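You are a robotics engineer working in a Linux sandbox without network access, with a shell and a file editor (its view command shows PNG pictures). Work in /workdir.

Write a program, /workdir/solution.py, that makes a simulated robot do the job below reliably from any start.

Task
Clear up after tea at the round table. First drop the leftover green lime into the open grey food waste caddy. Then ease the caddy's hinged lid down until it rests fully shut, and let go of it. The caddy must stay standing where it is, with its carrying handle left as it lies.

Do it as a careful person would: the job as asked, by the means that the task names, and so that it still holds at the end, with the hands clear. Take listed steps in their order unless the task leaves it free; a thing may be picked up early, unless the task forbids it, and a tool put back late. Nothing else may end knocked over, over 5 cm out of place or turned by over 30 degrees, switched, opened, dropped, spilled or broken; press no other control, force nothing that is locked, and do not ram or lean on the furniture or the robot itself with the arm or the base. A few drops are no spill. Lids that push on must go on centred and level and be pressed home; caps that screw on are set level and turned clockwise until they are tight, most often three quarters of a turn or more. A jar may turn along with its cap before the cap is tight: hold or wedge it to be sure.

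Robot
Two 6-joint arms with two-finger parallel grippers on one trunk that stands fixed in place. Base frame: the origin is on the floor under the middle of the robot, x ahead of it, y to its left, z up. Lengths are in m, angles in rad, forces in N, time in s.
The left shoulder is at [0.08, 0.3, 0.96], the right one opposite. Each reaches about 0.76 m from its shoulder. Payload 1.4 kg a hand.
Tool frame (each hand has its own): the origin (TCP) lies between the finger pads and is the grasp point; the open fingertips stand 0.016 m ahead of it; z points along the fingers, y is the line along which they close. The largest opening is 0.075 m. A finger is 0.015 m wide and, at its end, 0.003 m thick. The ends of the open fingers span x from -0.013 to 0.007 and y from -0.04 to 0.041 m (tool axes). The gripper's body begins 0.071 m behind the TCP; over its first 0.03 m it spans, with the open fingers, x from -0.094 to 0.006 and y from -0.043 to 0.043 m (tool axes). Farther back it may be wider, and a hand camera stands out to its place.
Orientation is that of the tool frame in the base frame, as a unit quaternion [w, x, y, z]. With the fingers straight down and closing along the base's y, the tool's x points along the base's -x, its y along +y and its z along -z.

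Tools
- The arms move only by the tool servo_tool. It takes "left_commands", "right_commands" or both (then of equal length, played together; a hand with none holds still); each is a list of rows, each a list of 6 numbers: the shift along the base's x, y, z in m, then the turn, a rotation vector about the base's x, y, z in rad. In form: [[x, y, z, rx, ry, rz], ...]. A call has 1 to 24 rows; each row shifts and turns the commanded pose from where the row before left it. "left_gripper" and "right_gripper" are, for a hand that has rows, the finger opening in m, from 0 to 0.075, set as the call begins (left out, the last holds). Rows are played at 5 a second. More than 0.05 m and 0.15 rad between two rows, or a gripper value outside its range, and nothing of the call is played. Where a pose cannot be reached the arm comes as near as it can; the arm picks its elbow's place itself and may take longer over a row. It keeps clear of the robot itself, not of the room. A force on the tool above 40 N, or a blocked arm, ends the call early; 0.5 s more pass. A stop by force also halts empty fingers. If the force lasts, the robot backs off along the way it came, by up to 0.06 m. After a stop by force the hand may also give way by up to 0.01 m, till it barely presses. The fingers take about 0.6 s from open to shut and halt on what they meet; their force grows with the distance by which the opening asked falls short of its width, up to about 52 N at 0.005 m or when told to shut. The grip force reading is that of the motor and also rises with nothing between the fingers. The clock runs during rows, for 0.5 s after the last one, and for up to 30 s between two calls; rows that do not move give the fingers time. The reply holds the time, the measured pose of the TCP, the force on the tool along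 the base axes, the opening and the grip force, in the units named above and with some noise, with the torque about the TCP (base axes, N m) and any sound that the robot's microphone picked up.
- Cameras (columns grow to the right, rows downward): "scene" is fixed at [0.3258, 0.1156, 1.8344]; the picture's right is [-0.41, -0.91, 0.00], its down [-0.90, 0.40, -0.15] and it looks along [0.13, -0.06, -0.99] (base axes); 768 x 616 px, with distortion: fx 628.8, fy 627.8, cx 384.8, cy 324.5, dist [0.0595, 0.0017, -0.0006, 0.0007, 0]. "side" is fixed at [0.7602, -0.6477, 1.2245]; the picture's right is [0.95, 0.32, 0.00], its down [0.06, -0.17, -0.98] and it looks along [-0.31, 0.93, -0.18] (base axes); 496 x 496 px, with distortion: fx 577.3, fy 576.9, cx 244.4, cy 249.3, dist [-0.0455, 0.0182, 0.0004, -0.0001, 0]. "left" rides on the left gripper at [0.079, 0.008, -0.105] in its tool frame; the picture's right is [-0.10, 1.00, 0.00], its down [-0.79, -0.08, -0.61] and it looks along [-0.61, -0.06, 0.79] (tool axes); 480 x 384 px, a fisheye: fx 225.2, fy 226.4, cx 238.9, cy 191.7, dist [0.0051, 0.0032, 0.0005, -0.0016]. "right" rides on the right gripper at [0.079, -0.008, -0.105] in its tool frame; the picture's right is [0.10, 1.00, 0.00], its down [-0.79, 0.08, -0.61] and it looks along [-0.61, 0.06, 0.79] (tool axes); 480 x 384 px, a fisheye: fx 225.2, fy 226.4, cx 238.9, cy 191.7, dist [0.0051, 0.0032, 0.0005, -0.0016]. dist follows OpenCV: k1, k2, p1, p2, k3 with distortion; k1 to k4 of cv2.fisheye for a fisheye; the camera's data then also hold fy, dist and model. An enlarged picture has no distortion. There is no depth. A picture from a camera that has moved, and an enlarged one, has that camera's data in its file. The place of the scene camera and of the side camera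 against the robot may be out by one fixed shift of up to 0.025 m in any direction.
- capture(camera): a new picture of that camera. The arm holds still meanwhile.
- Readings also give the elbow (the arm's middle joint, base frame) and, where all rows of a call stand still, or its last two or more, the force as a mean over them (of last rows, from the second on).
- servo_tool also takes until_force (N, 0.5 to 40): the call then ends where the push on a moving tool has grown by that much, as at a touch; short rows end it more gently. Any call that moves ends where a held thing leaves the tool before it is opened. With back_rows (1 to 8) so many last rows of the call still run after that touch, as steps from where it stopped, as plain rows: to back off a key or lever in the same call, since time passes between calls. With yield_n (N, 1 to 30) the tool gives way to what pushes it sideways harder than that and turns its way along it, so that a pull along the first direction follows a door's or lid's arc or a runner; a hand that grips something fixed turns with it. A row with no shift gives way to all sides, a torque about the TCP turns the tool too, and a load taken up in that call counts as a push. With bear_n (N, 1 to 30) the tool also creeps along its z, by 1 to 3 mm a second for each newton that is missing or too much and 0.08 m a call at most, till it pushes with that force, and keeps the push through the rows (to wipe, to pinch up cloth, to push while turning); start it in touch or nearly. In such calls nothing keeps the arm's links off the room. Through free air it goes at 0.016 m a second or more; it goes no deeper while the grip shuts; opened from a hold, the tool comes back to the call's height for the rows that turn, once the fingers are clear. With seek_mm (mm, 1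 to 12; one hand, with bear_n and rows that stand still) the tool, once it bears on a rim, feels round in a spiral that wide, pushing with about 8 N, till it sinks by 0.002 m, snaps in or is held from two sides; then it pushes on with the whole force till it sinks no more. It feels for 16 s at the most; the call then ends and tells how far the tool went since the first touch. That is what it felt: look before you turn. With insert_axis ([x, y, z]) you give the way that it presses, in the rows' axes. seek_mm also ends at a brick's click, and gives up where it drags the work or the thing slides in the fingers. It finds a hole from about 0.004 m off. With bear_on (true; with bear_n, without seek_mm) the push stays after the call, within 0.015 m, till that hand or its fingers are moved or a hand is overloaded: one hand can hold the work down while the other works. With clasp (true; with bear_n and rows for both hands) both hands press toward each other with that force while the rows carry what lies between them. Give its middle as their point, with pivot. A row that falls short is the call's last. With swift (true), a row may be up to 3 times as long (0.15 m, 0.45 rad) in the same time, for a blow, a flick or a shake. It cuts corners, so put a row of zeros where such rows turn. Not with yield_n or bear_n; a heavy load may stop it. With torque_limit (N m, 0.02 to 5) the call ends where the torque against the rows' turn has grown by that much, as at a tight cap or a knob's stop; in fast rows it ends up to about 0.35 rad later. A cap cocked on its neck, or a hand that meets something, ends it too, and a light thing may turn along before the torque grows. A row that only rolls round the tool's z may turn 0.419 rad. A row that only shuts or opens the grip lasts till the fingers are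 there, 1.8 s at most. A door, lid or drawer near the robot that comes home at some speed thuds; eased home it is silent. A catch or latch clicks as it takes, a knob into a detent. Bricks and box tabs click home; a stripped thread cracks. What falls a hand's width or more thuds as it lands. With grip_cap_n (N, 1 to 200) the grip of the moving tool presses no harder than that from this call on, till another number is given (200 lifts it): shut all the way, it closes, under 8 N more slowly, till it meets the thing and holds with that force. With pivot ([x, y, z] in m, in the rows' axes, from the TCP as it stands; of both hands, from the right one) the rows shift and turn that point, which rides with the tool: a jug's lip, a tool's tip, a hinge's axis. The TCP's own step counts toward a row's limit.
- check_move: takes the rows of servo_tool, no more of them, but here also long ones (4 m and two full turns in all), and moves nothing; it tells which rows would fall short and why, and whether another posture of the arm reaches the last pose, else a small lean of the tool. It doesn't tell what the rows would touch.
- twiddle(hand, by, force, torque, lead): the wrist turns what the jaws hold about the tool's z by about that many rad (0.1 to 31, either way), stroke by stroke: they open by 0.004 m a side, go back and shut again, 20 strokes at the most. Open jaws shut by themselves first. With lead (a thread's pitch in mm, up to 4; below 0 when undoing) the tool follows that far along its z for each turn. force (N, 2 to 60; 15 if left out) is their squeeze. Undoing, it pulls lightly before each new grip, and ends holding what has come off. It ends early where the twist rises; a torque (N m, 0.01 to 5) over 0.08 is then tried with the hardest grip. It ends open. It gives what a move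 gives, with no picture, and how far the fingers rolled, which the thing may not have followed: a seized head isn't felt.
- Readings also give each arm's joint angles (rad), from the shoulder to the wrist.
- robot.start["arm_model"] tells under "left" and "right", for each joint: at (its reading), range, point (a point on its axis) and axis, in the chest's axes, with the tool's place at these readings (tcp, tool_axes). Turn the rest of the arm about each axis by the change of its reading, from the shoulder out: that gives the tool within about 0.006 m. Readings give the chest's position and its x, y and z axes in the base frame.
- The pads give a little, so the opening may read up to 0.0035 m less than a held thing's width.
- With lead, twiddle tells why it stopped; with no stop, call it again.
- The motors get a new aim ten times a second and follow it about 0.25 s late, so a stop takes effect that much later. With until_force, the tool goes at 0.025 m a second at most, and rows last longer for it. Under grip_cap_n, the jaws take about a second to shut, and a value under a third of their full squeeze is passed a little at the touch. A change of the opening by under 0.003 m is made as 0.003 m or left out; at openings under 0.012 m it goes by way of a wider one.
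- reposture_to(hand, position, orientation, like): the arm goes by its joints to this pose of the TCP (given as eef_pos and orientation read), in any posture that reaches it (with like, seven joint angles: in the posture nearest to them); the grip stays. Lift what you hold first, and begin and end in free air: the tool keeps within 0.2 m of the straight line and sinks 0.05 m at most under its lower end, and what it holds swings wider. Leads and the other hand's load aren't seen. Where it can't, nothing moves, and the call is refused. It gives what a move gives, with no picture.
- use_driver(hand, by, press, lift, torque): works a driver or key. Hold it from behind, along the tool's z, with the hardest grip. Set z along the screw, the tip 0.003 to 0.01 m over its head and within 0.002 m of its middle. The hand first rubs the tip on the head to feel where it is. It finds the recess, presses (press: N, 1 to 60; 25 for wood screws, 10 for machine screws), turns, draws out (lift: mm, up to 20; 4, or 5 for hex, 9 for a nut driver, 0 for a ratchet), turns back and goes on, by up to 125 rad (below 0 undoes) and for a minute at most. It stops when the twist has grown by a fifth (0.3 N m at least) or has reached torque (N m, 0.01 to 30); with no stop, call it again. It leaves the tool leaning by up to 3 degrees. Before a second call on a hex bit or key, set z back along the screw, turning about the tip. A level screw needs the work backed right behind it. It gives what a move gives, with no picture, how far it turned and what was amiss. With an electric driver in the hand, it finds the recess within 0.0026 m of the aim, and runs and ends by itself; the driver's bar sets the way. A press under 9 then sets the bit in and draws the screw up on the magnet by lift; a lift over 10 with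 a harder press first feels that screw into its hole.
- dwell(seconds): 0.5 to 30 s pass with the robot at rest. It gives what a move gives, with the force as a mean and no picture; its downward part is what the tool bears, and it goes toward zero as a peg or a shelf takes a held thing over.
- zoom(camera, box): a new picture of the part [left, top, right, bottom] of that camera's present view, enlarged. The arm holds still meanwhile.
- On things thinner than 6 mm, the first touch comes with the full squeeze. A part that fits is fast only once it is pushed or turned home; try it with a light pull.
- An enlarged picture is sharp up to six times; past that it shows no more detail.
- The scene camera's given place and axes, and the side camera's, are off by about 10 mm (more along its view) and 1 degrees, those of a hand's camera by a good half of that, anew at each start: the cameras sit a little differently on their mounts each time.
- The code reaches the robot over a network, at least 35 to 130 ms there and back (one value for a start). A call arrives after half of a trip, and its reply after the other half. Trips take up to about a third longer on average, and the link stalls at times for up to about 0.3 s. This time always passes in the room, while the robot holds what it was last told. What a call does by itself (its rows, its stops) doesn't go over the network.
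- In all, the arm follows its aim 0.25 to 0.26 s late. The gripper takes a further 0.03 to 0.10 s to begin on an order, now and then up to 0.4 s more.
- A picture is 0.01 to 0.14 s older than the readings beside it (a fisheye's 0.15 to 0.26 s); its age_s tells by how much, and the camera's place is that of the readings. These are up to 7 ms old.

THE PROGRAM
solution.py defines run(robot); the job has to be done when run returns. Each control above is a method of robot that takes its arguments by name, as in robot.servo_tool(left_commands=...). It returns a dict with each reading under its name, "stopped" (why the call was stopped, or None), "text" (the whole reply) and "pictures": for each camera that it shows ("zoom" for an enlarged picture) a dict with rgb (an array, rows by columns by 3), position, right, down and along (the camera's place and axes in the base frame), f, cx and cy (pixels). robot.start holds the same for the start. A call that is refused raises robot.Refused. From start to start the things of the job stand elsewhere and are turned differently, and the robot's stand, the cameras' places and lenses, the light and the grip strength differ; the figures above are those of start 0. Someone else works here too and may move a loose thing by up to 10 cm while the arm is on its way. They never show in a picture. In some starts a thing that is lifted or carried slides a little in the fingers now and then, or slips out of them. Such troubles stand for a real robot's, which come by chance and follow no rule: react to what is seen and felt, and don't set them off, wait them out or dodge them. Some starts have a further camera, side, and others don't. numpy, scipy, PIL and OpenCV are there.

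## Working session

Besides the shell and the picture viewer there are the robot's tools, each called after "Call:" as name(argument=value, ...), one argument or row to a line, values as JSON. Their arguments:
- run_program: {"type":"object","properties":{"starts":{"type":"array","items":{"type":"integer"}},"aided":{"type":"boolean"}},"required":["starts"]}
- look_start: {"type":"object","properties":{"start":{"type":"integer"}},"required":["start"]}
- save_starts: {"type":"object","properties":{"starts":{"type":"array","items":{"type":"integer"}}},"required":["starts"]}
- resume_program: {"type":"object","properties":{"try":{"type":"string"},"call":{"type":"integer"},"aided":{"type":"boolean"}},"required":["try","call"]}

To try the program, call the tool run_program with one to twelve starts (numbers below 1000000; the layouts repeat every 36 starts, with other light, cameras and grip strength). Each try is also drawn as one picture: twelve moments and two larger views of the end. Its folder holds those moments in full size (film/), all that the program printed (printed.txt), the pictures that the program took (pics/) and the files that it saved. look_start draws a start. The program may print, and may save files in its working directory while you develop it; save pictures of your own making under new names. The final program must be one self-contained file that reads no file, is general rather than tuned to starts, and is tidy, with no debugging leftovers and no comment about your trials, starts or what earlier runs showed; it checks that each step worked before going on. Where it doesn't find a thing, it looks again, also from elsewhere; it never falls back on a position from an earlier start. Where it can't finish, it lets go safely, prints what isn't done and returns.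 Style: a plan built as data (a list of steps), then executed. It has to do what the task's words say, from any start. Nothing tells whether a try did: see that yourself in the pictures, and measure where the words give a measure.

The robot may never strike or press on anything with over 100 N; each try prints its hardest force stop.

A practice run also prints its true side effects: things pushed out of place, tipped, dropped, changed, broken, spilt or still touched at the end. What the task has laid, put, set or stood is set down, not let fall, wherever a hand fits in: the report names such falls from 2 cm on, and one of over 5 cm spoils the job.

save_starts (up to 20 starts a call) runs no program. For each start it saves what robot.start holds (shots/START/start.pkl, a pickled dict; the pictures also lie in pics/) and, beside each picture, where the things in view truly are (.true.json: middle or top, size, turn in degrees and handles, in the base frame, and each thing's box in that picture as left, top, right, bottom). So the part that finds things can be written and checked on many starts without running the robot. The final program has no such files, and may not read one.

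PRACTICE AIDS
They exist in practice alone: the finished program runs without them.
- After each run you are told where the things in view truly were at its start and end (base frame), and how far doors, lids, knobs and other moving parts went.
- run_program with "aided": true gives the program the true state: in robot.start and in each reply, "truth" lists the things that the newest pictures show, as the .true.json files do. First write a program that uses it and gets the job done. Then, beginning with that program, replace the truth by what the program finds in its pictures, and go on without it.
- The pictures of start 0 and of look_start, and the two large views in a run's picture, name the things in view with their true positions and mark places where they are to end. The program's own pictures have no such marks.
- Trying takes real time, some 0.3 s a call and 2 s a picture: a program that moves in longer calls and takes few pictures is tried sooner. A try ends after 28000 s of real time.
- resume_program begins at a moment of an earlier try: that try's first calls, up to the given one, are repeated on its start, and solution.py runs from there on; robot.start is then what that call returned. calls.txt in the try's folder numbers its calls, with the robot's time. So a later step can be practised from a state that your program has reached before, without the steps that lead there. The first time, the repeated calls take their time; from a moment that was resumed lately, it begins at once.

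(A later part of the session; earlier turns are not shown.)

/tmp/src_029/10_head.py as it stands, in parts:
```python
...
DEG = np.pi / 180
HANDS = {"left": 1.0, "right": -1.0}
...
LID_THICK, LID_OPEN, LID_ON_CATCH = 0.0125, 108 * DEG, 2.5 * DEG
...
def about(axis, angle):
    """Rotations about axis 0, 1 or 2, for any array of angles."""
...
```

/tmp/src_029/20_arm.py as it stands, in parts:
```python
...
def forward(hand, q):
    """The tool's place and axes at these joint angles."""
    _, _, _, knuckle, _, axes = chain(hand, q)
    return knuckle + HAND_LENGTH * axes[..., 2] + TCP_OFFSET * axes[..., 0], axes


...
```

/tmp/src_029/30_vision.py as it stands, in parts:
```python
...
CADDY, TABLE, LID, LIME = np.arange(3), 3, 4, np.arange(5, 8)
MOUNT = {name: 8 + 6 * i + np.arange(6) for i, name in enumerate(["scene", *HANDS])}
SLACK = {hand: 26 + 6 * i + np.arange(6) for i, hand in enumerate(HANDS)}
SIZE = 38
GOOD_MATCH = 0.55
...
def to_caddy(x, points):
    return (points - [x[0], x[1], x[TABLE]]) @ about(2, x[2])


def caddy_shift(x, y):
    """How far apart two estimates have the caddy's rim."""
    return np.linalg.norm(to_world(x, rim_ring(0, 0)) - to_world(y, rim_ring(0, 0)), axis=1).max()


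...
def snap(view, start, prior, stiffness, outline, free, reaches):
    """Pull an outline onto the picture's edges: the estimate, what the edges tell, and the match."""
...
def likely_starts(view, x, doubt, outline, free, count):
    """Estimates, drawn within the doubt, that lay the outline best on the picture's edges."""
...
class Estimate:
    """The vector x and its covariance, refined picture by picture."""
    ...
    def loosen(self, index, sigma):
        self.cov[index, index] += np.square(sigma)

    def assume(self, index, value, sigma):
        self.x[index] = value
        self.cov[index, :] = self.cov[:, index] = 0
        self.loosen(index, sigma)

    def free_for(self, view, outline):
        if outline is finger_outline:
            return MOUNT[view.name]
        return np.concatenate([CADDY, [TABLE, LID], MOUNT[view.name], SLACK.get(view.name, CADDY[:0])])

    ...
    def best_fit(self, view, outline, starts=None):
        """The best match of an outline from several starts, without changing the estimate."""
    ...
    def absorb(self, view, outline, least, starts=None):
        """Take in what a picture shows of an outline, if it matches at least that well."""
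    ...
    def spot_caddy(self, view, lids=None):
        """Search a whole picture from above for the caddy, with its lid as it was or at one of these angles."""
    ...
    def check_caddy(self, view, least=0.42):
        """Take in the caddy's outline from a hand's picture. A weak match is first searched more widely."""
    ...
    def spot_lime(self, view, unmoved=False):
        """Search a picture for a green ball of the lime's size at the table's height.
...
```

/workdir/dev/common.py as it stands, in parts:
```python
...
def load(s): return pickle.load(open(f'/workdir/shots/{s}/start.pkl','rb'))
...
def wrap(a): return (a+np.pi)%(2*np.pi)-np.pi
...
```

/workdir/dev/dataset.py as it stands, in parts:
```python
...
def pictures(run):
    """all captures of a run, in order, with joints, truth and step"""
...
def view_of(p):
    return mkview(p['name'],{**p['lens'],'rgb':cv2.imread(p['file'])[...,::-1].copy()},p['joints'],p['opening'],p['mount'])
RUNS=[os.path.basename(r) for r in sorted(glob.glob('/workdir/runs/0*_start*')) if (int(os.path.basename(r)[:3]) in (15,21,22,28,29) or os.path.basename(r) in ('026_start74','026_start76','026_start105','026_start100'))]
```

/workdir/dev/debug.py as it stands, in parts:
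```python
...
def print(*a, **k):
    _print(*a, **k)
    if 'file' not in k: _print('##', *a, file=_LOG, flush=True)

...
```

```bash
cd /workdir; cat dev/common.py; cat dev/regress.py | head -60; cat dev/mock.py; sed -n 1,200p runs/029_start17/log.txt | grep -v "err\|plan" | cut -c1-190
```

```text
import sys,json,pickle,glob,os,time
import numpy as np,cv2
np.set_printoptions(precision=3,suppress=True,linewidth=170)
for _f in sorted(glob.glob('/workdir/src/[0-9]*.py')): exec(compile(open(_f).read(),_f,'exec'))
def true_things(s):
    T={}
    for f in glob.glob(f'/workdir/shots/{s}/pics/*.true.json'):
        for t in json.load(open(f))['things']: T[t['name']]=t
    return T
def load(s): return pickle.load(open(f'/workdir/shots/{s}/start.pkl','rb'))
def true_caddy(T):
    c=T['food waste caddy']; return np.array(c['centre'][:2]+[c['yaw']*DEG])
def wrap(a): return (a+np.pi)%(2*np.pi)-np.pi
def draw(view,x,outlines,scale=1,gamma=0.7):
    im=(255*(view.lens['rgb'][...,::-1]/255.)**gamma).astype('u1')
    im=cv2.resize(im,None,fx=scale,fy=scale,interpolation=cv2.INTER_CUBIC)
    for o in outlines:
        pl,al=o(view,x)
        if len(al):
            for u in view.project(x,pl(x)): cv2.circle(im,tuple(np.int32(((u+0.5)*scale-0.5)*8)),9,(0,255,0),-1,cv2.LINE_AA,3)
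    return im
def sheet(ims,f,cols=4):
    ims=list(ims); h=max(i.shape[0] for i in ims); w=max(i.shape[1] for i in ims)
    ims=[cv2.copyMakeBorder(i,0,h-i.shape[0],0,w-i.shape[1],0) for i in ims]
    while len(ims)%cols: ims.append(np.zeros_like(ims[0]))
    cv2.imwrite(f,np.vstack([np.hstack(ims[i:i+cols]) for i in range(0,len(ims),cols)]))
exec(open('/workdir/dev/dataset.py').read())
from scipy.optimize import minimize
def energy(h,q):
    sh,el,wr,kn,pit,ax=chain(h,q); hand=kn+0.075*ax[:,2]
    return 9.81*(1.3*(sh+el)[2]/2+1.1*(el+wr)[2]/2+0.45*(wr+kn)[2]/2+0.8*hand[2]+0.06*(kn+0.06*ax[:,2]+0.12*ax[:,0])[2])
def torque(h,q): return -np.array([energy(h,q+e)-energy(h,q-e) for e in 1e-4*np.eye(6)])/2e-4
DATA=[]
for run in RUNS:
    f='runs/'+run+'/refit2.pkl'
    if not os.path.exists(f): continue
    bx,bc,res=pickle.load(open(f,'rb'))
    for h in HANDS:
        R=[r for r in res if r['name']==h and r['m']>=0.57 and r['count']>=60]
        for r in R: r['tau']=torque(h,r['q'])
        if len(R)>=3: DATA.append((run,h,bx[MOUNT[h]],bc[np.ix_(MOUNT[h],MOUNT[h])],R))
Q0=np.array([0,20,100,30,0,0])*DEG
def features(r,kinds):
    cols=[];names=[]
    for k in kinds:
        v={'one':np.ones(6),'slope':r['q']-Q0,'tau':r['tau'],'sgn':np.tanh(r['tau']/0.05),'sin':np.sin(r['q']),'cos':np.cos(r['q']),'sin2':np.sin(2*r['q']),'cos2':np.cos(2*r['q'])}[k]; cols.append(np.diag(v))
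    return np.hstack(cols) if cols else np.zeros((6,0))
def system(item,fixed,random,sds,noise,mscale=1):
    """information form over [global, random, mount(6), yaw]; per picture noise integrated out"""
    run,h,m0,mc,R=item; G=6*len(fixed); N=G+6*len(random)+7; H=np.zeros((N,N)); b=np.zeros(N); c=0
    for r in R:
        A=np.zeros((17,N)); A[2,-1]=1; A[5:11,-7:-1]=np.eye(6); A[11:,:G]=features(r,fixed); A[11:,G:-7]=features(r,random)
        y0=np.r_[r['caddy'],TABLE_Z,r['lid'],m0,np.zeros(6)]-r['x'][r['free']]; y0[2]=wrap(y0[2])
        S=np.diag(np.r_[0.0007,0.0007,0.1*DEG,0.0005,0.3*DEG,np.full(3,0.0005),np.full(3,0.05*DEG),noise]**2)
        T,g=r['told'],r['g']; W=np.linalg.inv(np.eye(17)+T@S); T2=W@T; g2=W@g
        c+=0.5*np.linalg.slogdet(W)[1]+0.5*g@S@g2-0.5*y0@T2@y0+g2@y0
        H+=A.T@T2@A; b+=A.T@(g2-T2@y0)
    P=np.zeros((N-G,N-G)); P[:-7,:-7]=np.diag(np.concatenate([np.zeros(0),*sds])**2); P[-7:-1,-7:-1]=mc*mscale; P[-1,-1]=(0.35*DEG)**2
    C=np.linalg.inv(np.linalg.inv(P)+H[G:,G:]); c+=0.5*(np.linalg.slogdet(C)[1]-np.linalg.slogdet(P)[1])+0.5*b[G:]@C@b[G:]
    return H[:G,:G]-H[:G,G:]@C@H[G:,:G],b[:G]-H[:G,G:]@C@b[G:],c
def evidence(fixed,random,sds,noise,mscale=1):
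    out=[system(i,fixed,random,sds,noise,mscale) for i in DATA]; H=sum(o[0] for o in out)+np.eye(6*len(fixed))/(0.05)**2; b=sum(o[1] for o in out); g=np.linalg.solve(H,b)
    return sum(o[2] for o in out)+0.5*b@g-0.5*np.linalg.slogdet(H*0.05**2)[1],g,np.sqrt(np.diag(np.linalg.inv(H)))
if __name__=='__main__':
    print(len(DATA),sum(len(d[4]) for d in DATA))
    for fixed,random in [(['one'],['one']),(['one','tau'],['one']),(['one','slope'],['one']),(['one','tau','slope'],['one']),(['one','tau'],['one','slope']),(['one','tau'],['one','sin','cos']),(['one','tau'],['one','sin2','cos2']),(['one','tau','sgn'],['one','slope'])]:
        def unpack(p): p=np.exp(p)*DEG; return [np.repeat(p[2*i:2*i+2],3) for i in range(len(random))],np.repeat(p[-3:-1],3),p[-1]/DEG
        o=minimize(lambda p:-evidence(fixed,random,*unpack(p))[0],np.r_[np.zeros(2*len(random)),-1.5,-1.5,0],method='L-BFGS-B',options=dict(maxiter=12,eps=1e-3))
        e,g,sd=evidence(fixed,random,*unpack(o.x)); print(fixed,random,'%.1f'%e,np.exp(o.x))
        for i,k in enumerate(fixed): print('    ',k,(g[6*i:6*i+6]/DEG).round(2),'+-',(sd[6*i:6*i+6]/DEG).round(2),flush=True)
exec(open('/workdir/dev/common.py').read())
class Refused(Exception): pass
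class Mock:
    Refused=Refused
    def __init__(s,n,lime=None):
        s.d=load(n); T=true_things(n); s.caddy=true_caddy(T); s.lime=np.array((T['lime']['centre'][:2] if lime is None else list(lime))+[0.747])
        s.q={h:read_joints(s.d,h) for h in HANDS}; s.cmd={h:list(forward(h,s.q[h])) for h in HANDS}; s.op={h:0.075 for h in HANDS}
        s.held=None; s.t=0; s.calls=0; s.pics=0; s.minroom=9; s.start=s.reply(); s.push=0
    def reply(s,**k):
        r={'clock':s.t,'stopped':None,'text':'',**k}
        for h,sd in HANDS.items():
            q=s.q[h]; r[h+'_joint angles']=[-sd*q[0],q[1],0,q[2],q[3],np.pi/2-sd*q[4],-sd*q[5]]; r[h+'_opening']=s.op[h]
        return r
    def capture(s,camera): s.pics+=1; return s.reply(pictures={camera:s.d['pictures'][camera]})
    def dwell(s,seconds): s.t+=seconds; return s.reply()
    def servo_tool(s,**a):
        s.calls+=1; heard=None
        for h in HANDS:
            rows=a.get(h+'_commands')
            if not rows: continue
            assert 1<=len(rows)<=24
            for r in np.array(rows):
                assert np.linalg.norm(r[:3])<=0.05 and np.linalg.norm(r[3:])<=0.15,r
                s.cmd[h]=[s.cmd[h][0]+r[:3],turn(r[3:])@s.cmd[h][1]]; s.q[h],room=inverse(h,*s.cmd[h]); s.minroom=min(s.minroom,room); s.t+=0.2; heard=heard or (s.op[h]==0 and s.cmd[h][0][2]<0.89 and 'click')
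            s.t+=0.5
            if h+'_gripper' in a:
                g=a[h+'_gripper']; s.op[h]=g
                if g==0 and np.linalg.norm(s.cmd[h][0]-s.lime)<0.03: s.op[h]=0.047; s.held=h
                elif s.held==h: s.lime=np.r_[s.cmd[h][0][:2],0.75]; s.held=None; heard='thud'
        return s.reply(heard=heard)
class View:
    def __init__(s,name,*a): s.name=name
def sc(self,view,lids=None): self.assume(CADDY,M.caddy,0.01); self.x[SLACK['left']]=0; self.x[SLACK['right']]=0; return True
def sl(self,view,**k): self.x[LIME]=M.lime; return True
Estimate.spot_caddy=sc; Estimate.spot_lime=sl; Estimate.absorb=lambda *a:True
find_cups=lambda v,x:[np.array(t['centre'][:2]) for n,t in true_things(S).items() if 'cup' in n]
_r=Planner.route; notes=[]
def rr(self,*a,**k):
    t=time.time(); p=_r(self,*a,**k); notes.append('%s%.1f/%.2f'%(self.hand[0].upper() if k else self.hand[0],np.linalg.norm(np.diff(p,axis=0)*LEVER,axis=1).sum(),forward(self.hand,p)[0][:,2].max())); return p
Planner.route=rr
_l=Planner.lid_on_finger
_db=Job.draw_back
def db(self,hand,dist,**k):
    if self.hold is not None and dist: notes.append('rest%.1f'%(self.planner(hand).lid_on_finger(self.joints(hand),LID_JAWS)/DEG))
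    _db(self,hand,dist,**k)
Job.draw_back=db
_print=print
def print(*a,**k):
    if not str(a[0]).startswith('The lime is in'): _print(*a,**k)
if __name__=='__main__':
  for S in [int(a) for a in sys.argv[1:]] or range(36):
    M=Mock(S); notes.clear(); t=time.time(); run(M); print(S,'t%.0f calls %d pics %d room %.2f cpu %.0f'%(M.t,M.calls,M.pics,M.minroom,time.time()-t),*notes,flush=True)
## step make_room
1 t1.4 rows4 d[-40.  51.   1.] l [0.358 0.35  0.885] op 0.075 Fz -0.4 lid 108.0 [0.593, -0.155, 0.819] [0.451, 0.07, 0.744]   
2 t2.8 ['right_commands'] l [0.358 0.35  0.885] op 0.075 Fz -0.5 lid 108.0 [0.593, -0.155, 0.819] [0.451, 0.07, 0.744]   
## step find_caddy
4 t3.9 left l [0.358 0.35  0.885] op 0.075 Fz -0.7 lid 108.0 [0.593, -0.155, 0.819] [0.451, 0.07, 0.744]   
6 t5.1 right l [0.358 0.35  0.885] op 0.075 Fz 0.1 lid 108.0 [0.593, -0.155, 0.819] [0.451, 0.07, 0.744]   
   fit left finge True match 0.87 n 108 lid 108.0 tcp in caddy [-198.  349.  158.] shift [0. 0. 0.] sd [1059.2 1019.5    6.4]
   fit right finge True match 0.71 n 108 lid 108.0 tcp in caddy [-198. -353.  157.] shift [0. 0. 0.] sd [1060.4 1019.4    6.4]
7 t5.1 scene l [0.358 0.35  0.885] op 0.075 Fz 0.1 lid 108.0 [0.593, -0.155, 0.819] [0.451, 0.07, 0.744]   
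   fit scene caddy True match 0.66 n 276 lid 108.0 
8 t5.1 scene l [0.358 0.35  0.885] op 0.075 Fz 0.1 lid 108.0 [0.593, -0.155, 0.819] [0.451, 0.07, 0.744]   
   lime scene True [0.447 0.068 0.747] [(0.016, 0.91)]
   lime left True [0.444 0.065 0.747] [(0.031, 0.6), (0.057, 0.86)]
9 t5.1 scene l [0.358 0.35  0.885] op 0.075 Fz 0.1 lid 108.0 [0.593, -0.155, 0.819] [0.451, 0.07, 0.744]   
   lime scene True [0.444 0.065 0.747] [(0.016, 0.92)]
   lime right True [0.45  0.06  0.747] [(0.025, 0.65), (0.04, 0.71)]
   fit left caddy False match 0.54 n 74 lid 108.0 tcp in caddy [-92. 558. 160.] shift [-1.2 -5.6  0.7] sd [9.7 8.8 5.7]
   fit left caddy False match 0.58 n 75 lid 108.0 tcp in caddy [-92. 558. 160.] shift [ 1.9 -2.   1.4] sd [12.9 11.4  9.2]
   fit right caddy True match 0.73 n 117 lid 108.1 tcp in caddy [-277. -115.  162.] shift [ 9.1 -4.4  5.1] sd [2.4 4.2 2.7]
## step survey_table
10 t5.1 scene l [0.358 0.35  0.885] op 0.075 Fz 0.1 lid 108.0 [0.593, -0.155, 0.819] [0.451, 0.07, 0.744]   
   fit scene caddy True match 0.66 n 276 lid 108.1 
11 t5.1 scene l [0.358 0.35  0.885] op 0.075 Fz 0.1 lid 108.0 [0.593, -0.155, 0.819] [0.451, 0.07, 0.744]   
12 t5.1 scene l [0.358 0.35  0.885] op 0.075 Fz 0.1 lid 108.0 [0.593, -0.155, 0.819] [0.451, 0.07, 0.744]   
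   lime scene True [0.452 0.061 0.746] [(0.016, 0.91)]
## step draw_lime_near
## step pick_up_lime
13 t20.2 rows20 d[ 67. 384. -68.] r [0.421 0.029 0.819] op 0.075 Fz 0.5 lid 108.0 [0.593, -0.155, 0.819] [0.451, 0.07, 0.744]   
15 t21.2 right r [0.421 0.029 0.819] op 0.075 Fz 1.2 lid 108.0 [0.593, -0.155, 0.819] [0.451, 0.07, 0.744]   
16 t21.2 scene r [0.421 0.029 0.819] op 0.075 Fz 1.2 lid 108.0 [0.593, -0.155, 0.819] [0.451, 0.07, 0.744]   
   lime scene False [0.452 0.061 0.746] []
   fit right caddy False match 0.47 n 86 lid 108.1 tcp in caddy [-120.  240.   99.] shift [  7.9 -13.3  -2.4] sd [7.6 6.9 4.8]
   fit right caddy True match 0.67 n 90 lid 108.1 tcp in caddy [-114.  227.  102.] shift [  5.3 -12.5   2.7] sd [3.8 1.9 2.3]
   lime right True [0.455 0.073 0.746] [(0.105, 0.79)]
17 t21.2 scene r [0.421 0.029 0.819] op 0.075 Fz 1.2 lid 108.0 [0.593, -0.155, 0.819] [0.451, 0.07, 0.744]   
   fit scene caddy True match 0.67 n 276 lid 108.0 
18 t26.5 rows8 d[ 16.  33. -44.] r [0.437 0.061 0.777] op 0.075 Fz 0.3 lid 108.0 [0.593, -0.155, 0.819] [0.451, 0.07, 0.744]   
20 t27.6 right r [0.438 0.061 0.777] op 0.075 Fz 1.2 lid 108.0 [0.593, -0.155, 0.819] [0.451, 0.07, 0.744]   
21 t27.6 scene r [0.438 0.061 0.777] op 0.075 Fz 1.2 lid 108.0 [0.593, -0.155, 0.819] [0.451, 0.07, 0.744]   
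   lime scene False [0.455 0.073 0.746] []
   fit right caddy True match 0.69 n 36 lid 108.0 tcp in caddy [-91. 255.  58.] shift [-1.2  0.9 -2.4] sd [4.1 1.9 2.4]
   lime right True [0.455 0.076 0.746] [(0.137, 0.8)]
22 t30.3 rows8 d[ 15.  15. -35.] r [0.453 0.078 0.745] op 0.075 Fz 4.7 lid 108.0 [0.593, -0.155, 0.819] [0.451, 0.07, 0.744]   
23 t33.5 rows7 d[0. 0. 0.] r [0.455 0.079 0.746] op 0.0458 Fz 3.1 lid 108.0 [0.593, -0.155, 0.819] [0.45, 0.071, 0.744]   
24 t35.5 rows7 d[-36. -26.  80.] r [0.419 0.049 0.809] op 0.0456 Fz -3.1 lid 108.0 [0.593, -0.155, 0.819] [0.415, 0.04, 0.807]   
## step drop_lime
25 t41.9 rows24 d[ 181. -214.  121.] r [ 0.598 -0.161  0.944] op 0.0456 Fz 0.8 lid 108.0 [0.593, -0.155, 0.819] [0.588, -0.163, 0.944]   
26 t41.9 scene r [ 0.598 -0.161  0.944] op 0.0456 Fz 0.8 lid 108.0 [0.593, -0.155, 0.819] [0.588, -0.163, 0.944]   
   fit scene caddy True match 0.69 n 202 lid 108.0 
27 t45.5 rows7 d[0. 0. 0.] r [ 0.598 -0.161  0.943] op 0.0748 Fz 1.3 lid 108.0 [0.594, -0.152, 0.819] [0.64, -0.108, 0.749] thud  
## step check_lime
28 t45.5 scene r [ 0.598 -0.161  0.943] op 0.0748 Fz 1.3 lid 108.0 [0.594, -0.152, 0.819] [0.64, -0.108, 0.749]   
   lime scene False [0.455 0.076 0.746] []
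29 t50.0 rows18 d[-13. -62.  26.] r [ 0.587 -0.224  0.97 ] op 0.0748 Fz -0.8 lid 108.0 [0.594, -0.152, 0.819] [0.64, -0.108, 0.749]   
31 t51.0 right r [ 0.587 -0.224  0.97 ] op 0.0748 Fz -1.7 lid 108.0 [0.594, -0.152, 0.819] [0.64, -0.108, 0.749]   
   lime right True [ 0.631 -0.116  0.746] [(0.071, 0.94)]
## step take_lid
32 t57.7 rows20 d[-182.  188.  169.] r [ 0.407 -0.034  1.13 ] op 0.0748 Fz -0.1 lid 108.0 [0.594, -0.152, 0.819] [0.64, -0.108, 0.749]   
33 t57.7 scene r [ 0.407 -0.034  1.13 ] op 0.0748 Fz -0.1 lid 108.0 [0.594, -0.152, 0.819] [0.64, -0.108, 0.749]   
   fit scene caddy True match 0.64 n 261 lid 108.1 
35 t60.5 right r [ 0.407 -0.034  1.13 ] op 0.0748 Fz 2.8 lid 108.0 [0.594, -0.152, 0.819] [0.64, -0.108, 0.749]   
   fit right caddy True match 0.58 n 178 lid 108.0 tcp in caddy [-148.  173.  407.] shift [ 3.   4.9 -1.8] sd [3.7 1.4 2.9]
36 t62.7 rows6 d[ 30.  -3. -33.] r [ 0.435 -0.04   1.108] op 0.0748 Fz 1.0 lid 108.0 [0.594, -0.152, 0.819] [0.64, -0.108, 0.749]   
38 t63.8 right r [ 0.435 -0.04   1.108] op 0.0748 Fz 1.3 lid 108.0 [0.594, -0.152, 0.819] [0.64, -0.108, 0.749]   
   fit right caddy True match 0.58 n 172 lid 108.0 tcp in caddy [-121.  160.  384.] shift [ 1.5 -0.2 -0.8] sd [3.  1.1 2. ]
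39 t66.0 rows6 d[ 30.   2. -32.] r [ 0.464 -0.038  1.077] op 0.0748 Fz 1.8 lid 108.0 [0.594, -0.152, 0.819] [0.64, -0.108, 0.749]   
40 t68.8 rows4 d[0. 0. 0.] r [ 0.465 -0.037  1.072] op 0.0316 Fz -1.3 lid 108.0 [0.594, -0.152, 0.819] [0.64, -0.108, 0.749]   
## step ease_lid
41 t72.5 rows15 d[ 17. -73.  26.] r [ 0.484 -0.109  1.093] op 0.0316 Fz 4.7 lid 85.0 [0.594, -0.152, 0.819] [0.64, -0.108, 0.749]   
42 t76.0 rows15 d[ 17. -66. -20.] r [ 0.501 -0.176  1.075] op 0.0316 Fz 2.1 lid 55.8 [0.594, -0.152, 0.819] [0.64, -0.108, 0.749]   
44 t77.2 right r [ 0.501 -0.176  1.075] op 0.0316 Fz 2.3 lid 55.8 [0.594, -0.152, 0.819] [0.64, -0.108, 0.749]   
   fit right caddy False match 0.49 n 148 lid 55.4 tcp in caddy [-92.  12. 347.] shift [-1.4 -7.   3.5] sd [3.8 4.6 5.1]
   fit right caddy False match 0.52 n 149 lid 56.4 tcp in caddy [-92.  12. 347.] shift [-5.  -5.   7.3] sd [ 6.5 11.2 13.6]
   fit right caddy True match 0.49 n 148 lid 55.4 tcp in caddy [-93.   5. 350.] shift [-1.4 -7.   3.5] sd [1.6 1.4 1.1]
45 t81.6 rows14 d[ 18. -56. -73.] r [ 0.518 -0.232  1.004] op 0.0318 Fz -0.5 lid 24.5 [0.592, -0.147, 0.819] [0.641, -0.105, 0.749]   
47 t82.7 right r [ 0.518 -0.233  1.004] op 0.0318 Fz 0.5 lid 24.5 [0.592, -0.147, 0.819] [0.641, -0.105, 0.749]   
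   fit right caddy False match 0.39 n 177 lid 25.3 tcp in caddy [-91. -52. 278.] shift [-1.4 -4.1  0.7] sd [2.8 3.3 2.9]
   fit right caddy False match 0.51 n 162 lid 24.8 tcp in caddy [-91. -52. 278.] shift [-4.2 -9.6  2.6] sd [ 5.7 10.8 12. ]
   fit right caddy False match 0.39 n 177 lid 25.3 tcp in caddy [-91. -52. 278.] shift [-1.4 -4.1  0.7] sd [2.8 3.3 2.9]
48 t86.6 rows12 d[  5. -20. -41.] r [ 0.525 -0.252  0.967] op 0.0318 Fz 0.8 lid 11.2 [0.592, -0.147, 0.819] [0.641, -0.105, 0.749]   
50 t87.7 right r [ 0.525 -0.252  0.966] op 0.0318 Fz 1.6 lid 11.1 [0.592, -0.147, 0.819] [0.641, -0.105, 0.749]   
   fit right caddy False match 0.47 n 161 lid 11.6 tcp in caddy [-90. -72. 239.] shift [-1.7 -5.4  4.3] sd [3.8 4.3 3.8]
   fit right caddy False match 0.56 n 180 lid 11.7 tcp in caddy [-90. -72. 239.] shift [-7.7 -7.6  4.1] sd [ 6.4 11.2 11.7]
   fit right caddy True match 0.47 n 161 lid 11.6 tcp in caddy [-92. -77. 244.] shift [-1.7 -5.4  4.3] sd [2.  1.3 0.8]
51 t92.0 rows14 d[  1.  -0. -30.] r [ 0.526 -0.252  0.936] op 0.0316 Fz 1.9 lid 2.5 [0.593, -0.145, 0.819] [0.641, -0.103, 0.749]   
52 t94.6 rows10 d[-31. -39.  18.] r [ 0.496 -0.291  0.948] op 0.0316 Fz -2.2 lid 2.5 [0.593, -0.145, 0.819] [0.641, -0.104, 0.749]   
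53 t94.6 scene r [ 0.496 -0.291  0.948] op 0.0316 Fz -2.2 lid 2.5 [0.593, -0.145, 0.819] [0.641, -0.104, 0.749]   
   fit scene caddy True match 0.67 n 141 lid 3.2 
## step press_lid
54 t99.8 rows4 d[0. 0. 0.] r [ 0.495 -0.291  0.948] op 0.0 Fz -1.9 lid 2.5 [0.593, -0.145, 0.819] [0.641, -0.104, 0.749]   
55 t103.8 rows14 d[109.  87.  29.] r [ 0.603 -0.206  0.985] op 0.0 Fz -0.2 lid 2.5 [0.593, -0.145, 0.819] [0.641, -0.104, 0.749]   
57 t104.9 right r [ 0.603 -0.206  0.985] op 0.0 Fz -1.2 lid 2.5 [0.593, -0.145, 0.819] [0.641, -0.104, 0.749]   
   fit right caddy True match 0.89 n 45 lid 3.4 tcp in caddy [ -8. -59. 259.] shift [-2.9  0.6 -5.9] sd [1.2 1.6 1.9]
58 t107.5 rows8 d[  1.   3. -27.] r [ 0.605 -0.203  0.949] op 0.0 Fz 0.9 lid 2.5 [0.593, -0.145, 0.819] [0.641, -0.103, 0.749]   
59 t112.8 rows24 d[0. 0. 0.] r [ 0.604 -0.203  0.949] op 0.0 Fz 0.8 lid 2.5 [0.593, -0.145, 0.819] [0.641, -0.103, 0.749]   
60 t118.2 rows24 d[0. 0. 0.] r [ 0.604 -0.203  0.95 ] op 0.0 Fz -1.2 lid 2.5 [0.593, -0.145, 0.819] [0.641, -0.104, 0.749]   
61 t123.6 rows24 d[0. 0. 0.] r [ 0.602 -0.203  0.947] op 0.0 Fz -1.0 lid -0.0 [0.593, -0.145, 0.819] [0.641, -0.104, 0.749] click  
62 t125.6 rows7 d[ 0.  0. 43.] r [ 0.604 -0.203  0.999] op 0.0 Fz -2.7 lid -0.0 [0.593, -0.145, 0.819] [0.641, -0.104, 0.749]   
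## step clear_hands
63 t130.3 rows18 d[-251. -154. -110.] r [ 0.355 -0.356  0.883] op 0.0 Fz 0.3 lid -0.0 [0.593, -0.145, 0.819] [0.641, -0.104, 0.749]   
64 t130.3 scene l [0.357 0.35  0.886] op 0.075 Fz 0.1 lid -0.0 [0.593, -0.145, 0.819] [0.641, -0.104, 0.749]   
   fit scene caddy True match 0.71 n 141 lid 3.4 
## The lime is in the caddy, and the lid is shut.
```

```bash
cd /workdir; cat > dev/replay.py <<'EOF'
# usage: replay.py tag part [patch.py]
exec(open('/workdir/dev/dataset.py').read())
cv2.setNumThreads(1)
tag,part=sys.argv[1],int(sys.argv[2])
def loosen_for(E,h,q,last): E.loosen(SLACK[h],0.12*DEG+0.005*np.abs(q-last).max())
if hasattr(Estimate,'arm_moved'):
    def loosen_for(E,h,q,last): E.arm_moved(h,q-last)
for f in sys.argv[3:]: exec(open(f).read())
os.makedirs('/tmp/rep/'+tag,exist_ok=True)
def tcp(x,h,q): return to_caddy(x,forward(h,q+x[SLACK[h]])[0])
for run in RUNS[part::2]:
    t=time.time(); P=pictures(run); ref={r['n']:r for r in pickle.load(open('runs/'+run+'/refit2.pkl','rb'))[2]}
    E=Estimate(); last={}; out=[]; rng=np.random.default_rng(1); first=[]; k=0
    for h in HANDS:
        p=[p for p in P if p['name']==h][0]; v=view_of(p); loosen_for(E,h,p['joints'][h],p['joints'][h]); last[h]=p['joints'][h]; E.absorb(v,finger_outline,0.45); first.append((p,v))
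    scenes=[p for p in P if p['name']=='scene']; sv=view_of(scenes[0])
    cf='/tmp/rep/scene_%s.pkl'%run
    if not os.path.exists(cf):
        T=copy.deepcopy(E); T.spot_caddy(sv); pickle.dump(T.x,open(cf,'wb'))
    x=pickle.load(open(cf,'rb')); st=E.x.copy(); idx=np.r_[CADDY,TABLE,LID,MOUNT['scene']]; st[idx]=x[idx]
    E.assume(CADDY,x[CADDY],[0.1,0.1,0.5]); E.absorb(sv,caddy_outline,0.45,[st])
    for p,v in first:
        if E.spot_lime(sv): E.spot_lime(v,unmoved=True)
    for p,v in first: E.check_caddy(v,least=GOOD_MATCH)
    lastc=scenes[0]['caddy']; used={p['n'] for p,_ in first}; laststep=None
    for i,p in enumerate(P):
        h=p['name']
        if p['n'] in used or p['step']=='find_caddy': continue
        if h=='scene':
            if p['step'] in ('take_lid','ease_lid') and abs(p['lid']-(LID_OPEN if p['step']=='take_lid' else LID_ON_CATCH))<0.05:
                if p['step']=='ease_lid': E.assume(LID,LID_ON_CATCH,1.5*DEG)
                elif E.x[LID]<1.5: E.assume(LID,LID_OPEN,2*DEG)
                v=view_of(p); T=copy.deepcopy(E); T.assume(CADDY,E.x[CADDY],[0.007,0.007,0.05]); best=T.best_fit(v,caddy_outline)[0]
                T=copy.deepcopy(E)
                if caddy_shift(E.x,best)<0.01: T.loosen(CADDY,[0.002,0.002,0.01])
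                else: T.assume(CADDY,best[CADDY],[0.1,0.1,0.5])
                if T.absorb(v,caddy_outline,0.48,[best]): E=T
            continue
        v=view_of(p); q=p['joints'][h]; loosen_for(E,h,q,last[h]); last[h]=q
        if p['step'] in ('check_lime','survey_table'): continue
        if p['step'] in ('pick_up_lime','draw_lime_near') and i+1<len(P) and P[i+1]['name']=='scene' and int(run[:3])>=26:
            if E.spot_lime(view_of(P[i+1])): E.spot_lime(v,unmoved=True)
        if p['step']=='ease_lid': E.assume(LID,p['lid']+rng.normal()*1.0*DEG,1.5*DEG)
        if p['step']=='press_lid' and E.x[LID]>5*DEG: E.assume(LID,LID_ON_CATCH,1.5*DEG)
        x0=E.x.copy(); t0=time.time(); ok=E.check_caddy(v); dt=time.time()-t0
        if p['step'] in ('pick_up_lime','draw_lime_near'): E.spot_lime(v)
        r=ref.get(p['n'])
        if r is not None:
            J=np.array([tcp(y,h,q)-tcp(E.x,h,q) for y in E.x+1e-6*np.eye(SIZE)]).T/1e-6
            out.append(dict(run=run,n=p['n'],step=p['step'],ok=ok,before=tcp(x0,h,q)-tcp(r['x'],h,q),err=tcp(E.x,h,q)-tcp(r['x'],h,q),sd=np.sqrt(np.diag(J@E.cov@J.T)),m=r['m'],count=r['count'],dt=dt,lid=p['lid']))
    pickle.dump(out,open('/tmp/rep/%s/%s.pkl'%(tag,run),'wb'))
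EOF
cat > dev/repsum.py <<'EOF'
import sys,glob,pickle,numpy as np
np.set_printoptions(precision=0,suppress=True)
for tag in sys.argv[1:]:
    R=[r for f in sorted(glob.glob('/tmp/rep/%s/*.pkl'%tag)) for r in pickle.load(open(f,'rb')) if r['m']>=0.57]
    print(tag,len({r['run'] for r in R}),'runs, cpu %.2f'%np.mean([r['dt'] for r in R]))
    for step in ('pick_up_lime','take_lid','ease_lid','press_lid'):
        S=[r for r in R if r['step']==step]; e=np.array([np.linalg.norm(r['err']) for r in S])*1000; b=np.array([np.linalg.norm(r['before']) for r in S])*1000; sd=np.array([np.linalg.norm(r['sd']) for r in S])*1000
        print('  %-13s n %3d ok %3d before med %.1f p90 %.1f | after med %.1f p90 %.1f >6:%d >10:%d sd %.1f'%(step,len(S),sum(r['ok'] for r in S),np.median(b),np.percentile(b,90),np.median(e),np.percentile(e,90),(e>6).sum(),(e>10).sum(),np.median(sd)),
              *(['%s/%d:%.0f'%(r['run'].replace('_start','s')[1:],r['n'],x) for r,x in zip(S,e) if x>8][:14] if step!='pick_up_lime' else []))
EOF
cat > dev/rep.sh <<'EOF'
#!/bin/bash
cd /workdir; export OMP_NUM_THREADS=1 OPENBLAS_NUM_THREADS=1; t=$1; shift
timeout 1500 python dev/replay.py $t 0 "$@" & timeout 1500 python dev/replay.py $t 1 "$@"; wait; python dev/repsum.py $t
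EOF
chmod +x dev/rep.sh; mkdir -p /tmp/rep; time dev/rep.sh base
```

```text
base 26 runs, cpu 0.40
  pick_up_lime  n  24 ok  24 before med 7.4 p90 14.3 | after med 4.8 p90 7.8 >6:7 >10:2 sd 4.0
  take_lid      n  47 ok  47 before med 7.2 p90 14.4 | after med 4.5 p90 12.3 >6:18 >10:11 sd 4.0 15s11/31:11 15s11/34:12 15s6/31:13 21s12/50:8 21s12/53:11 21s13/30:15 21s13/33:13 21s17/53:12 22s60/34:14 22s61/48:11 22s67/33:10 22s70/30:10
  ease_lid      n  64 ok  64 before med 4.8 p90 8.7 | after med 2.9 p90 7.4 >6:8 >10:1 sd 2.1 15s10/39:9 15s11/40:10 21s12/59:9 21s8/47:8 22s60/41:13 22s68/43:8
  press_lid     n  13 ok  13 before med 6.0 p90 13.7 | after med 3.4 p90 6.1 >6:2 >10:0 sd 2.4 15s10/53:9Traceback (most recent call last):
  File "/workdir/dev/replay.py", line 12, in <module>
    t=time.time(); P=pictures(run); ref={r['n']:r for r in pickle.load(open('runs/'+run+'/refit2.pkl','rb'))[2]}
                     ~~~~~~~~^^^^^
  File "<string>", line 19, in pictures
AssertionError: ('/workdir/runs/026_start105/pics/024_right.json', '24 t28.1 scene r [ 0.576 -0.115  0.94 ] op 0.0451 Fz 1.7 lid 108.0 [0.581, -0.118, 0.819] [0.578, -0.114, 0.943]   \n')
Traceback (most recent call last):
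  File "/workdir/dev/replay.py", line 12, in <module>
    t=time.time(); P=pictures(run); ref={r['n']:r for r in pickle.load(open('runs/'+run+'/refit2.pkl','rb'))[2]}
                     ~~~~~~~~^^^^^
  File "<string>", line 19, in pictures
AssertionError: ('/workdir/runs/026_start100/pics/047_left.json', '44 t65.3 scene l [ 0.562 -0.115  0.965] op 0.0484 Fz -2.4 lid 108.0 [0.58, -0.116, 0.819] [0.566, -0.116, 0.965]   \n')

real	1m58.636s
user	3m40.969s
sys	0m8.451s
```

```bash
cd /workdir; sed -i "s/ or os.path.basename(r) in ('026_start74','026_start76','026_start105','026_start100'))/)/" dev/dataset.py; tail -1 dev/dataset.py; ls runs/*/refit2.pkl | wc -l; export OMP_NUM_THREADS=1 OPENBLAS_NUM_THREADS=1; (timeout 550 python dev/refit2.py 0 & timeout 550 python dev/refit2.py 1; wait) 2>&1 | tail -24
```

```text
RUNS=[os.path.basename(r) for r in sorted(glob.glob('/workdir/runs/0*_start*')) if (int(os.path.basename(r)[:3]) in (15,21,22,28,29))]
26
028_start111 l57 r61 l69 r66 r59 r59 r65 r62 r90 13s
028_start101 l70 r68 l59 r72 l63 l59 l71 l62 l57 r88 14s
028_start232 l60 r42 l70 l66 l64 l63 l64 l63 l70 13s
028_start37 l68 r58 l74 l79 r70 r52 r44 r58 r55 r68 r64 r60 r66 r38 r45 r70 23s
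028_start48 l76 r73 r86 r78 l84 l89 l76 l69 l75 r87 14s
028_start53 l71 r71 r59 r61 r64 r67 r62 r66 11s
028_start75 l61 r68 l74 l64 r71 r70 r69 r66 r65 r71 13s
028_start83 l48 r68 l88 l74 l72 l66 l53 l56 11s
028_start98 l53 r52 r57 r58 r67 r67 r61 10s
028_start94 l75 r70 l59 l52 l68 r73 r66 r69 r48 r47 r52 16s
029_start12 l77 r70 r76 l84 l91 l64 l74 l70 r87 12s
029_start109 l66 r63 l78 l85 r69 r67 r74 r49 r51 r79 13s
029_start37 l68 r58 r74 r71 r66 r73 r48 r38 r39 l52 13s
029_start17 l59 r72 r75 r83 r71 r61 r59 r53 r56 r67 13s
029_start60 l62 r65 l65 l66 l76 l62 l59 l53 l57 12s
029_start53 l72 r70 r52 r63 r62 r64 r62 r65 10s
029_start84 l77 r72 r81 r75 l89 l86 l72 l67 l73 r87 12s
029_start67 l71 r67 l53 l59 l52 l63 l65 10s
```

```bash
cd /workdir; time dev/rep.sh base; python - <<'EOF'
import glob,pickle,numpy as np
np.set_printoptions(precision=0,suppress=True)
for f in sorted(glob.glob('/tmp/rep/base/*.pkl')):
    for r in pickle.load(open(f,'rb')):
        if r['step']=='take_lid' and np.linalg.norm(r['err'])>0.007: print(r['run'],r['n'],'%.2f'%r['m'],r['count'],r['before']*1000,r['err']*1000,r['sd']*1000)
EOF
```

```text
base 44 runs, cpu 0.38
  pick_up_lime  n  39 ok  39 before med 8.5 p90 15.9 | after med 4.9 p90 11.7 >6:13 >10:5 sd 4.5
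  take_lid      n  81 ok  81 before med 7.5 p90 15.0 | after med 5.4 p90 12.3 >6:33 >10:16 sd 4.2 15s11/31:11 15s11/34:12 15s6/31:13 21s12/50:8 21s12/53:11 21s13/30:15 21s13/33:13 21s17/53:12 22s60/34:14 22s61/48:11 22s67/33:10 22s70/30:10 28s101/37:9 28s101/40:8
  ease_lid      n 105 ok 105 before med 4.8 p90 10.2 | after med 2.4 p90 7.9 >6:16 >10:4 sd 2.1 15s10/39:9 15s11/40:10 21s12/59:9 21s8/47:8 22s60/41:13 22s68/43:8 28s37/51:15 28s94/45:16 29s109/42:10 29s17/50:9
  press_lid     n  21 ok  21 before med 6.0 p90 14.1 | after med 2.9 p90 6.1 >6:3 >10:0 sd 2.5 15s10/53:9 28s37/83:8
015_start11 31 0.70 117 [11.  6.  6.] [10.  3.  2.] [4. 1. 2.]
015_start11 34 0.71 129 [13.  3.  1.] [12.  2.  1.] [3. 1. 2.]
015_start6 31 0.64 129 [-10.   5.  -7.] [-11.  -4.   6.] [4. 2. 2.]
021_start12 50 0.85 57 [-3.  6.  2.] [-1.  2.  8.] [4. 2. 3.]
021_start12 53 0.86 86 [-1.  3.  9.] [-1.  2. 11.] [4. 2. 3.]
021_start13 30 0.65 67 [14.  4. -5.] [13.  4. -4.] [3. 2. 2.]
021_start13 33 0.66 59 [14.  2. -1.] [12.  3. -3.] [3. 2. 2.]
021_start17 53 0.66 200 [-13.  -6.  11.] [-10.  -0.   7.] [2. 1. 2.]
021_start19 32 0.62 122 [ 7.  4. -2.] [ 7.  2. -3.] [4. 1. 2.]
021_start20 33 0.77 89 [ 5.  2. -0.] [ 6.  5. -1.] [3. 1. 2.]
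021_start21 31 0.54 162 [ 8. -6. -1.] [ 9. -1. -5.] [3. 1. 1.]
021_start8 32 0.48 71 [-5.  7. -1.] [-1.  6. -4.] [4. 1. 2.]
021_start8 35 0.35 59 [-1.  4. -3.] [-2.  6. -5.] [3. 1. 2.]
022_start60 30 0.57 50 [11. -3. -3.] [11. -4. -1.] [4. 2. 3.]
022_start60 34 0.57 51 [13. -5. -5.] [12. -4. -6.] [4. 2. 3.]
022_start61 48 0.72 122 [ 7. -7. -5.] [ 7. -5. -6.] [3. 1. 2.]
022_start67 33 0.63 165 [10.  5. -4.] [10. -0. -2.] [3. 1. 2.]
022_start67 36 0.59 139 [ 8. -0. -2.] [ 7. -1. -2.] [3. 1. 2.]
022_start68 37 0.50 82 [2. 0. 1.] [8. 1. 2.] [3. 2. 2.]
022_start70 30 0.67 92 [5. 6. 2.] [10.  0.  2.] [7. 1. 3.]
028_start101 37 0.63 118 [8. 3. 8.] [8. 3. 3.] [3. 1. 2.]
028_start101 40 0.59 105 [7. 3. 4.] [7. 3. 4.] [3. 1. 2.]
028_start232 54 0.66 170 [-12.   5.   2.] [-8.  3.  1.] [3. 2. 2.]
028_start232 57 0.64 160 [-8.  1.  2.] [-7.  3.  1.] [3. 2. 1.]
028_start37 36 0.52 54 [ 9. 29. 10.] [-8. 14.  8.] [6. 3. 4.]
028_start37 39 0.44 54 [-10.  12.   8.] [-8. 11.  9.] [6. 3. 4.]
028_start53 40 0.64 172 [-7. -1.  7.] [-6.  1.  6.] [4. 1. 3.]
028_start75 38 0.70 191 [-10.  -3.   5.] [-5. -1.  5.] [3. 1. 3.]
028_start94 36 0.73 95 [-20. -17.   3.] [-10.   3.   2.] [4. 1. 2.]
028_start94 39 0.66 83 [-10.   4.   0.] [-12.   4.  -1.] [3. 1. 2.]
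029_start37 47 0.66 141 [ -7.  20. -16.] [-12.   9.  -6.] [3. 2. 2.]
029_start37 52 0.73 137 [-8.  8. -2.] [-8.  4. -1.] [4. 1. 2.]
029_start53 40 0.62 171 [-6. -0.  6.] [-5. -0.  7.] [3. 1. 2.]
029_start60 32 0.66 49 [ 6. -5. -9.] [ 6. -6. -7.] [4. 2. 3.]
029_start60 35 0.76 49 [  8.  -8. -17.] [  5.  -8. -20.] [4. 1. 2.]
029_start67 33 0.53 171 [ 6.  5. -3.] [ 7. -2. -2.] [3. 1. 2.]
029_start67 36 0.59 151 [ 8. -3. -4.] [ 8. -4. -4.] [3. 1. 2.]
real	2m37.035s
user	4m51.001s
sys	0m11.604s
```

```bash
cd /workdir; mkdir -p /tmp/pt; cat > /tmp/pt/A.py <<'EOF'
_i=Estimate.__init__
def _init(self):
    _i(self)
    for index in SLACK.values(): self.assume(index,np.array([0,0,0.4,0,0,-0.4])*DEG,np.array([0.9,0.9,1.0,1.7,1.7,2.3])*DEG)
Estimate.__init__=_init
def loosen_for(E,h,q,last): E.loosen(SLACK[h],np.hypot(np.array([0.25,0.25,0.25,0.4,0.4,0.4])*DEG,0.014*(q-last)))
EOF
cat > /tmp/pt/B.py <<'EOF'
def best_fit(self, view, outline, starts=None):
    free, doubt = self.free_for(view, outline), self.doubt(view, outline)
    stiffness = np.linalg.inv(doubt)
    def merit(fit):
        change = (fit[0] - self.x)[free]
        return fit[2] - 0.003 * change @ stiffness @ change
    def best_of(starts): return max((snap(view, start, self.x, stiffness, outline, free, (4, 3, 2)) for start in starts), key=merit)[0]
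    best = self.x if starts is None else best_of(starts)
    for share in (1.0, 0.3, 0.1) if starts is None else ():
        best = best_of([best] + likely_starts(view, best, share * doubt, outline, free, 5))
    return snap(view, best, self.x, stiffness, outline, free, (3, 2, 2))
_bf0=Estimate.best_fit
Estimate.best_fit=lambda self,view,outline,starts=None: (best_fit if view.name in HANDS else _bf0)(self,view,outline,starts)
EOF
time dev/rep.sh A /tmp/pt/A.py; time dev/rep.sh AB /tmp/pt/A.py /tmp/pt/B.py
```

```text
A 44 runs, cpu 0.37
  pick_up_lime  n  39 ok  39 before med 8.3 p90 16.6 | after med 5.3 p90 11.6 >6:15 >10:5 sd 4.6
  take_lid      n  81 ok  81 before med 7.9 p90 14.0 | after med 6.3 p90 12.5 >6:41 >10:15 sd 4.1 15s11/31:12 15s11/34:13 15s6/31:17 15s6/34:10 21s12/50:8 21s12/53:11 21s13/30:13 21s13/33:12 21s17/53:19 21s20/30:9 21s20/33:8 22s60/34:13 22s61/48:13 22s67/33:10
  ease_lid      n 105 ok 105 before med 4.4 p90 9.2 | after med 2.5 p90 7.4 >6:13 >10:6 sd 2.2 15s11/40:12 15s6/40:10 21s12/59:8 21s8/47:8 22s60/41:13 22s68/43:8 28s37/51:13 28s37/70:11 28s94/45:16 29s109/42:18
  press_lid     n  21 ok  21 before med 5.7 p90 12.6 | after med 2.2 p90 6.5 >6:3 >10:0 sd 2.5
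AB 44 runs, cpu 0.83
  pick_up_lime  n  39 ok  39 before med 8.5 p90 16.6 | after med 5.4 p90 11.6 >6:15 >10:5 sd 4.6
  take_lid      n  81 ok  81 before med 7.6 p90 14.4 | after med 5.9 p90 11.8 >6:40 >10:15 sd 4.2 15s11/31:11 15s11/34:12 15s6/31:14 21s12/53:10 21s13/30:12 21s13/33:12 21s17/53:19 21s20/33:11 22s60/34:15 22s61/48:13 22s67/33:10 22s68/34:10 22s70/30:8 28s101/37:9
  ease_lid      n 105 ok 104 before med 4.5 p90 9.0 | after med 2.6 p90 6.8 >6:13 >10:5 sd 2.2 15s6/40:9 21s8/47:8 22s60/41:14 22s68/43:8 28s37/51:13 28s37/70:11 28s94/45:16 29s109/42:18
  press_lid     n  21 ok  21 before med 5.2 p90 11.5 | after med 2.5 p90 6.5 >6:3 >10:0 sd 2.5
real	2m9.583s
user	3m58.588s
sys	0m10.954s

real	4m10.071s
user	7m48.101s
sys	0m12.253s
```

```bash
cd /workdir; cat > /tmp/t1.py <<'EOF'
exec(open('/workdir/dev/dataset.py').read())
np.set_printoptions(precision=1)
allE=[]
for run in RUNS:
    bx,bc,res=pickle.load(open('runs/'+run+'/refit2.pkl','rb')); ref={r['n']:r for r in res}
    for r in pickle.load(open('/tmp/rep/AB/%s.pkl'%run,'rb')):
        if r['step']!='take_lid' or r['m']<0.57: continue
        f=ref[r['n']]; h=f['name']; place,ax=forward(h,f['q']+f['x'][SLACK[h]]); R=about(2,f['x'][2]).T@ax
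        e=r['err']@R*1000; allE.append(e)
        if np.linalg.norm(e)>9: print(run,r['n'],h,'%.2f'%r['m'],r['count'],'tool err',e,'ref slack',f['x'][SLACK[h]]/DEG,'ref tcp',to_caddy(f['x'],place)*1000,'yaw d %.1f'%(wrap(f['x'][2]-f['caddy'][2])/DEG),'lid %.1f'%(f['x'][LID]/DEG))
allE=np.array(allE); print(allE.mean(0),allE.std(0))
EOF
python /tmp/t1.py
```

```text
015_start11 31 left 0.70 117 tool err [-5.   2.   9.2] ref slack [-0.1 -0.2  1.1  0.8  1.3 -0.9] ref tcp [-195.5  144.4  340.7] yaw d 0.2 lid 107.9
015_start11 34 left 0.71 129 tool err [-3.9  1.1 11.1] ref slack [-0.5 -0.2  0.9  1.   0.7 -0.7] ref tcp [-155.6  141.9  338.4] yaw d 0.0 lid 108.0
015_start6 31 left 0.64 129 tool err [  0.9  -2.5 -14.2] ref slack [-0.6  0.3 -0.8 -2.7  0.7 -4. ] ref tcp [-158.   137.6  389.5] yaw d -0.0 lid 108.0
021_start12 53 left 0.86 86 tool err [-10.1  -0.8  -1. ] ref slack [ 0.4 -0.2  0.1  0.5  1.2 -0.6] ref tcp [-149.3  123.5  319.9] yaw d 0.0 lid 108.0
021_start13 30 right 0.65 67 tool err [ 2.1  0.8 12.3] ref slack [ 0.1 -0.1 -0.   1.1 -0.8 -2.4] ref tcp [-199.2  116.5  350.1] yaw d -0.1 lid 108.0
021_start13 33 right 0.66 59 tool err [ 1.1 -0.  11.7] ref slack [ 0.1  0.2 -0.   0.8 -0.9 -2.4] ref tcp [-157.8  132.2  338. ] yaw d -0.0 lid 108.0
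021_start17 53 right 0.66 200 tool err [  3.4  -5.6 -18.1] ref slack [ 0.8  1.7  0.  -2.2  1.1 -5.3] ref tcp [-143.4  173.   392.8] yaw d 0.1 lid 108.0
021_start20 33 right 0.77 89 tool err [ 0.1 -6.6 -8.7] ref slack [-0.   0.1 -0.   0.7 -0.4  2.2] ref tcp [139.4 143.9 333.3] yaw d -0.1 lid 108.0
022_start60 34 left 0.57 51 tool err [ 7.6 -5.7 11.4] ref slack [ 0.2 -0.9 -0.9 -1.  -0.   1.8] ref tcp [-156.9  137.9  332.8] yaw d -0.0 lid 108.0
022_start61 48 right 0.72 122 tool err [-0.8 -6.  11.6] ref slack [ 1.8 -0.4 -0.8 -0.4  1.2  1.9] ref tcp [-120.8  159.6  383.7] yaw d 0.2 lid 107.8
022_start67 33 left 0.63 165 tool err [-2.9  0.3  9.5] ref slack [ 0.2 -0.8 -0.4 -0.1 -0.1 -1.9] ref tcp [-181.8  157.5  381.6] yaw d -0.1 lid 108.0
022_start68 34 right 0.58 90 tool err [-2.2 -5.9  8.3] ref slack [ 0.6  0.7  0.4  0.9 -1.  -2.5] ref tcp [-176.1  114.9  351.5] yaw d -0.1 lid 108.0
028_start37 64 right 0.60 70 tool err [ 2.  -3.6 -8.2] ref slack [-0.1 -0.2 -1.3 -0.3 -3.5  2.3] ref tcp [138.1 128.  328.6] yaw d -0.2 lid 108.0
028_start94 36 right 0.73 95 tool err [-2.5  1.6 13.5] ref slack [-0.7  1.5  0.7  0.6  1.1 -0.6] ref tcp [203.8 144.9 339.9] yaw d -0.1 lid 108.0
028_start94 39 right 0.66 83 tool err [-0.9  0.  14.1] ref slack [-0.6  1.1  0.9  1.   1.3 -0.8] ref tcp [154.2 133.2 337.9] yaw d -0.0 lid 108.0
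029_start109 33 right 0.69 56 tool err [ 2.9 -0.6 -9.2] ref slack [-0.9 -0.4 -0.9  0.3 -4.6  1.6] ref tcp [177.1 104.6 332.3] yaw d -0.2 lid 108.0
029_start109 36 right 0.67 52 tool err [ 5.8 -1.7 -7.5] ref slack [-1.1 -0.7 -0.9  0.4 -4.6  2. ] ref tcp [146.6 129.3 334.4] yaw d -0.2 lid 108.0
029_start60 32 left 0.66 49 tool err [ 8.7 -4.8  2. ] ref slack [-0.1 -1.1 -0.8 -1.1  0.2  2. ] ref tcp [-186.9  127.2  343.3] yaw d -0.1 lid 108.1
029_start60 35 left 0.76 49 tool err [20.5 -6.6  1.2] ref slack [-0.1 -1.8 -1.1 -1.4 -0.6  2.4] ref tcp [-152.5  143.8  347.6] yaw d -0.2 lid 108.1
029_start67 36 left 0.59 151 tool err [ 1.7 -2.8  9. ] ref slack [-0.1 -1.1 -0.8  0.5 -1.8 -3.2] ref tcp [-150.3  157.9  359.5] yaw d -0.2 lid 108.1
[-0.3 -0.9  1.3] [3.8 2.3 6.1]
```

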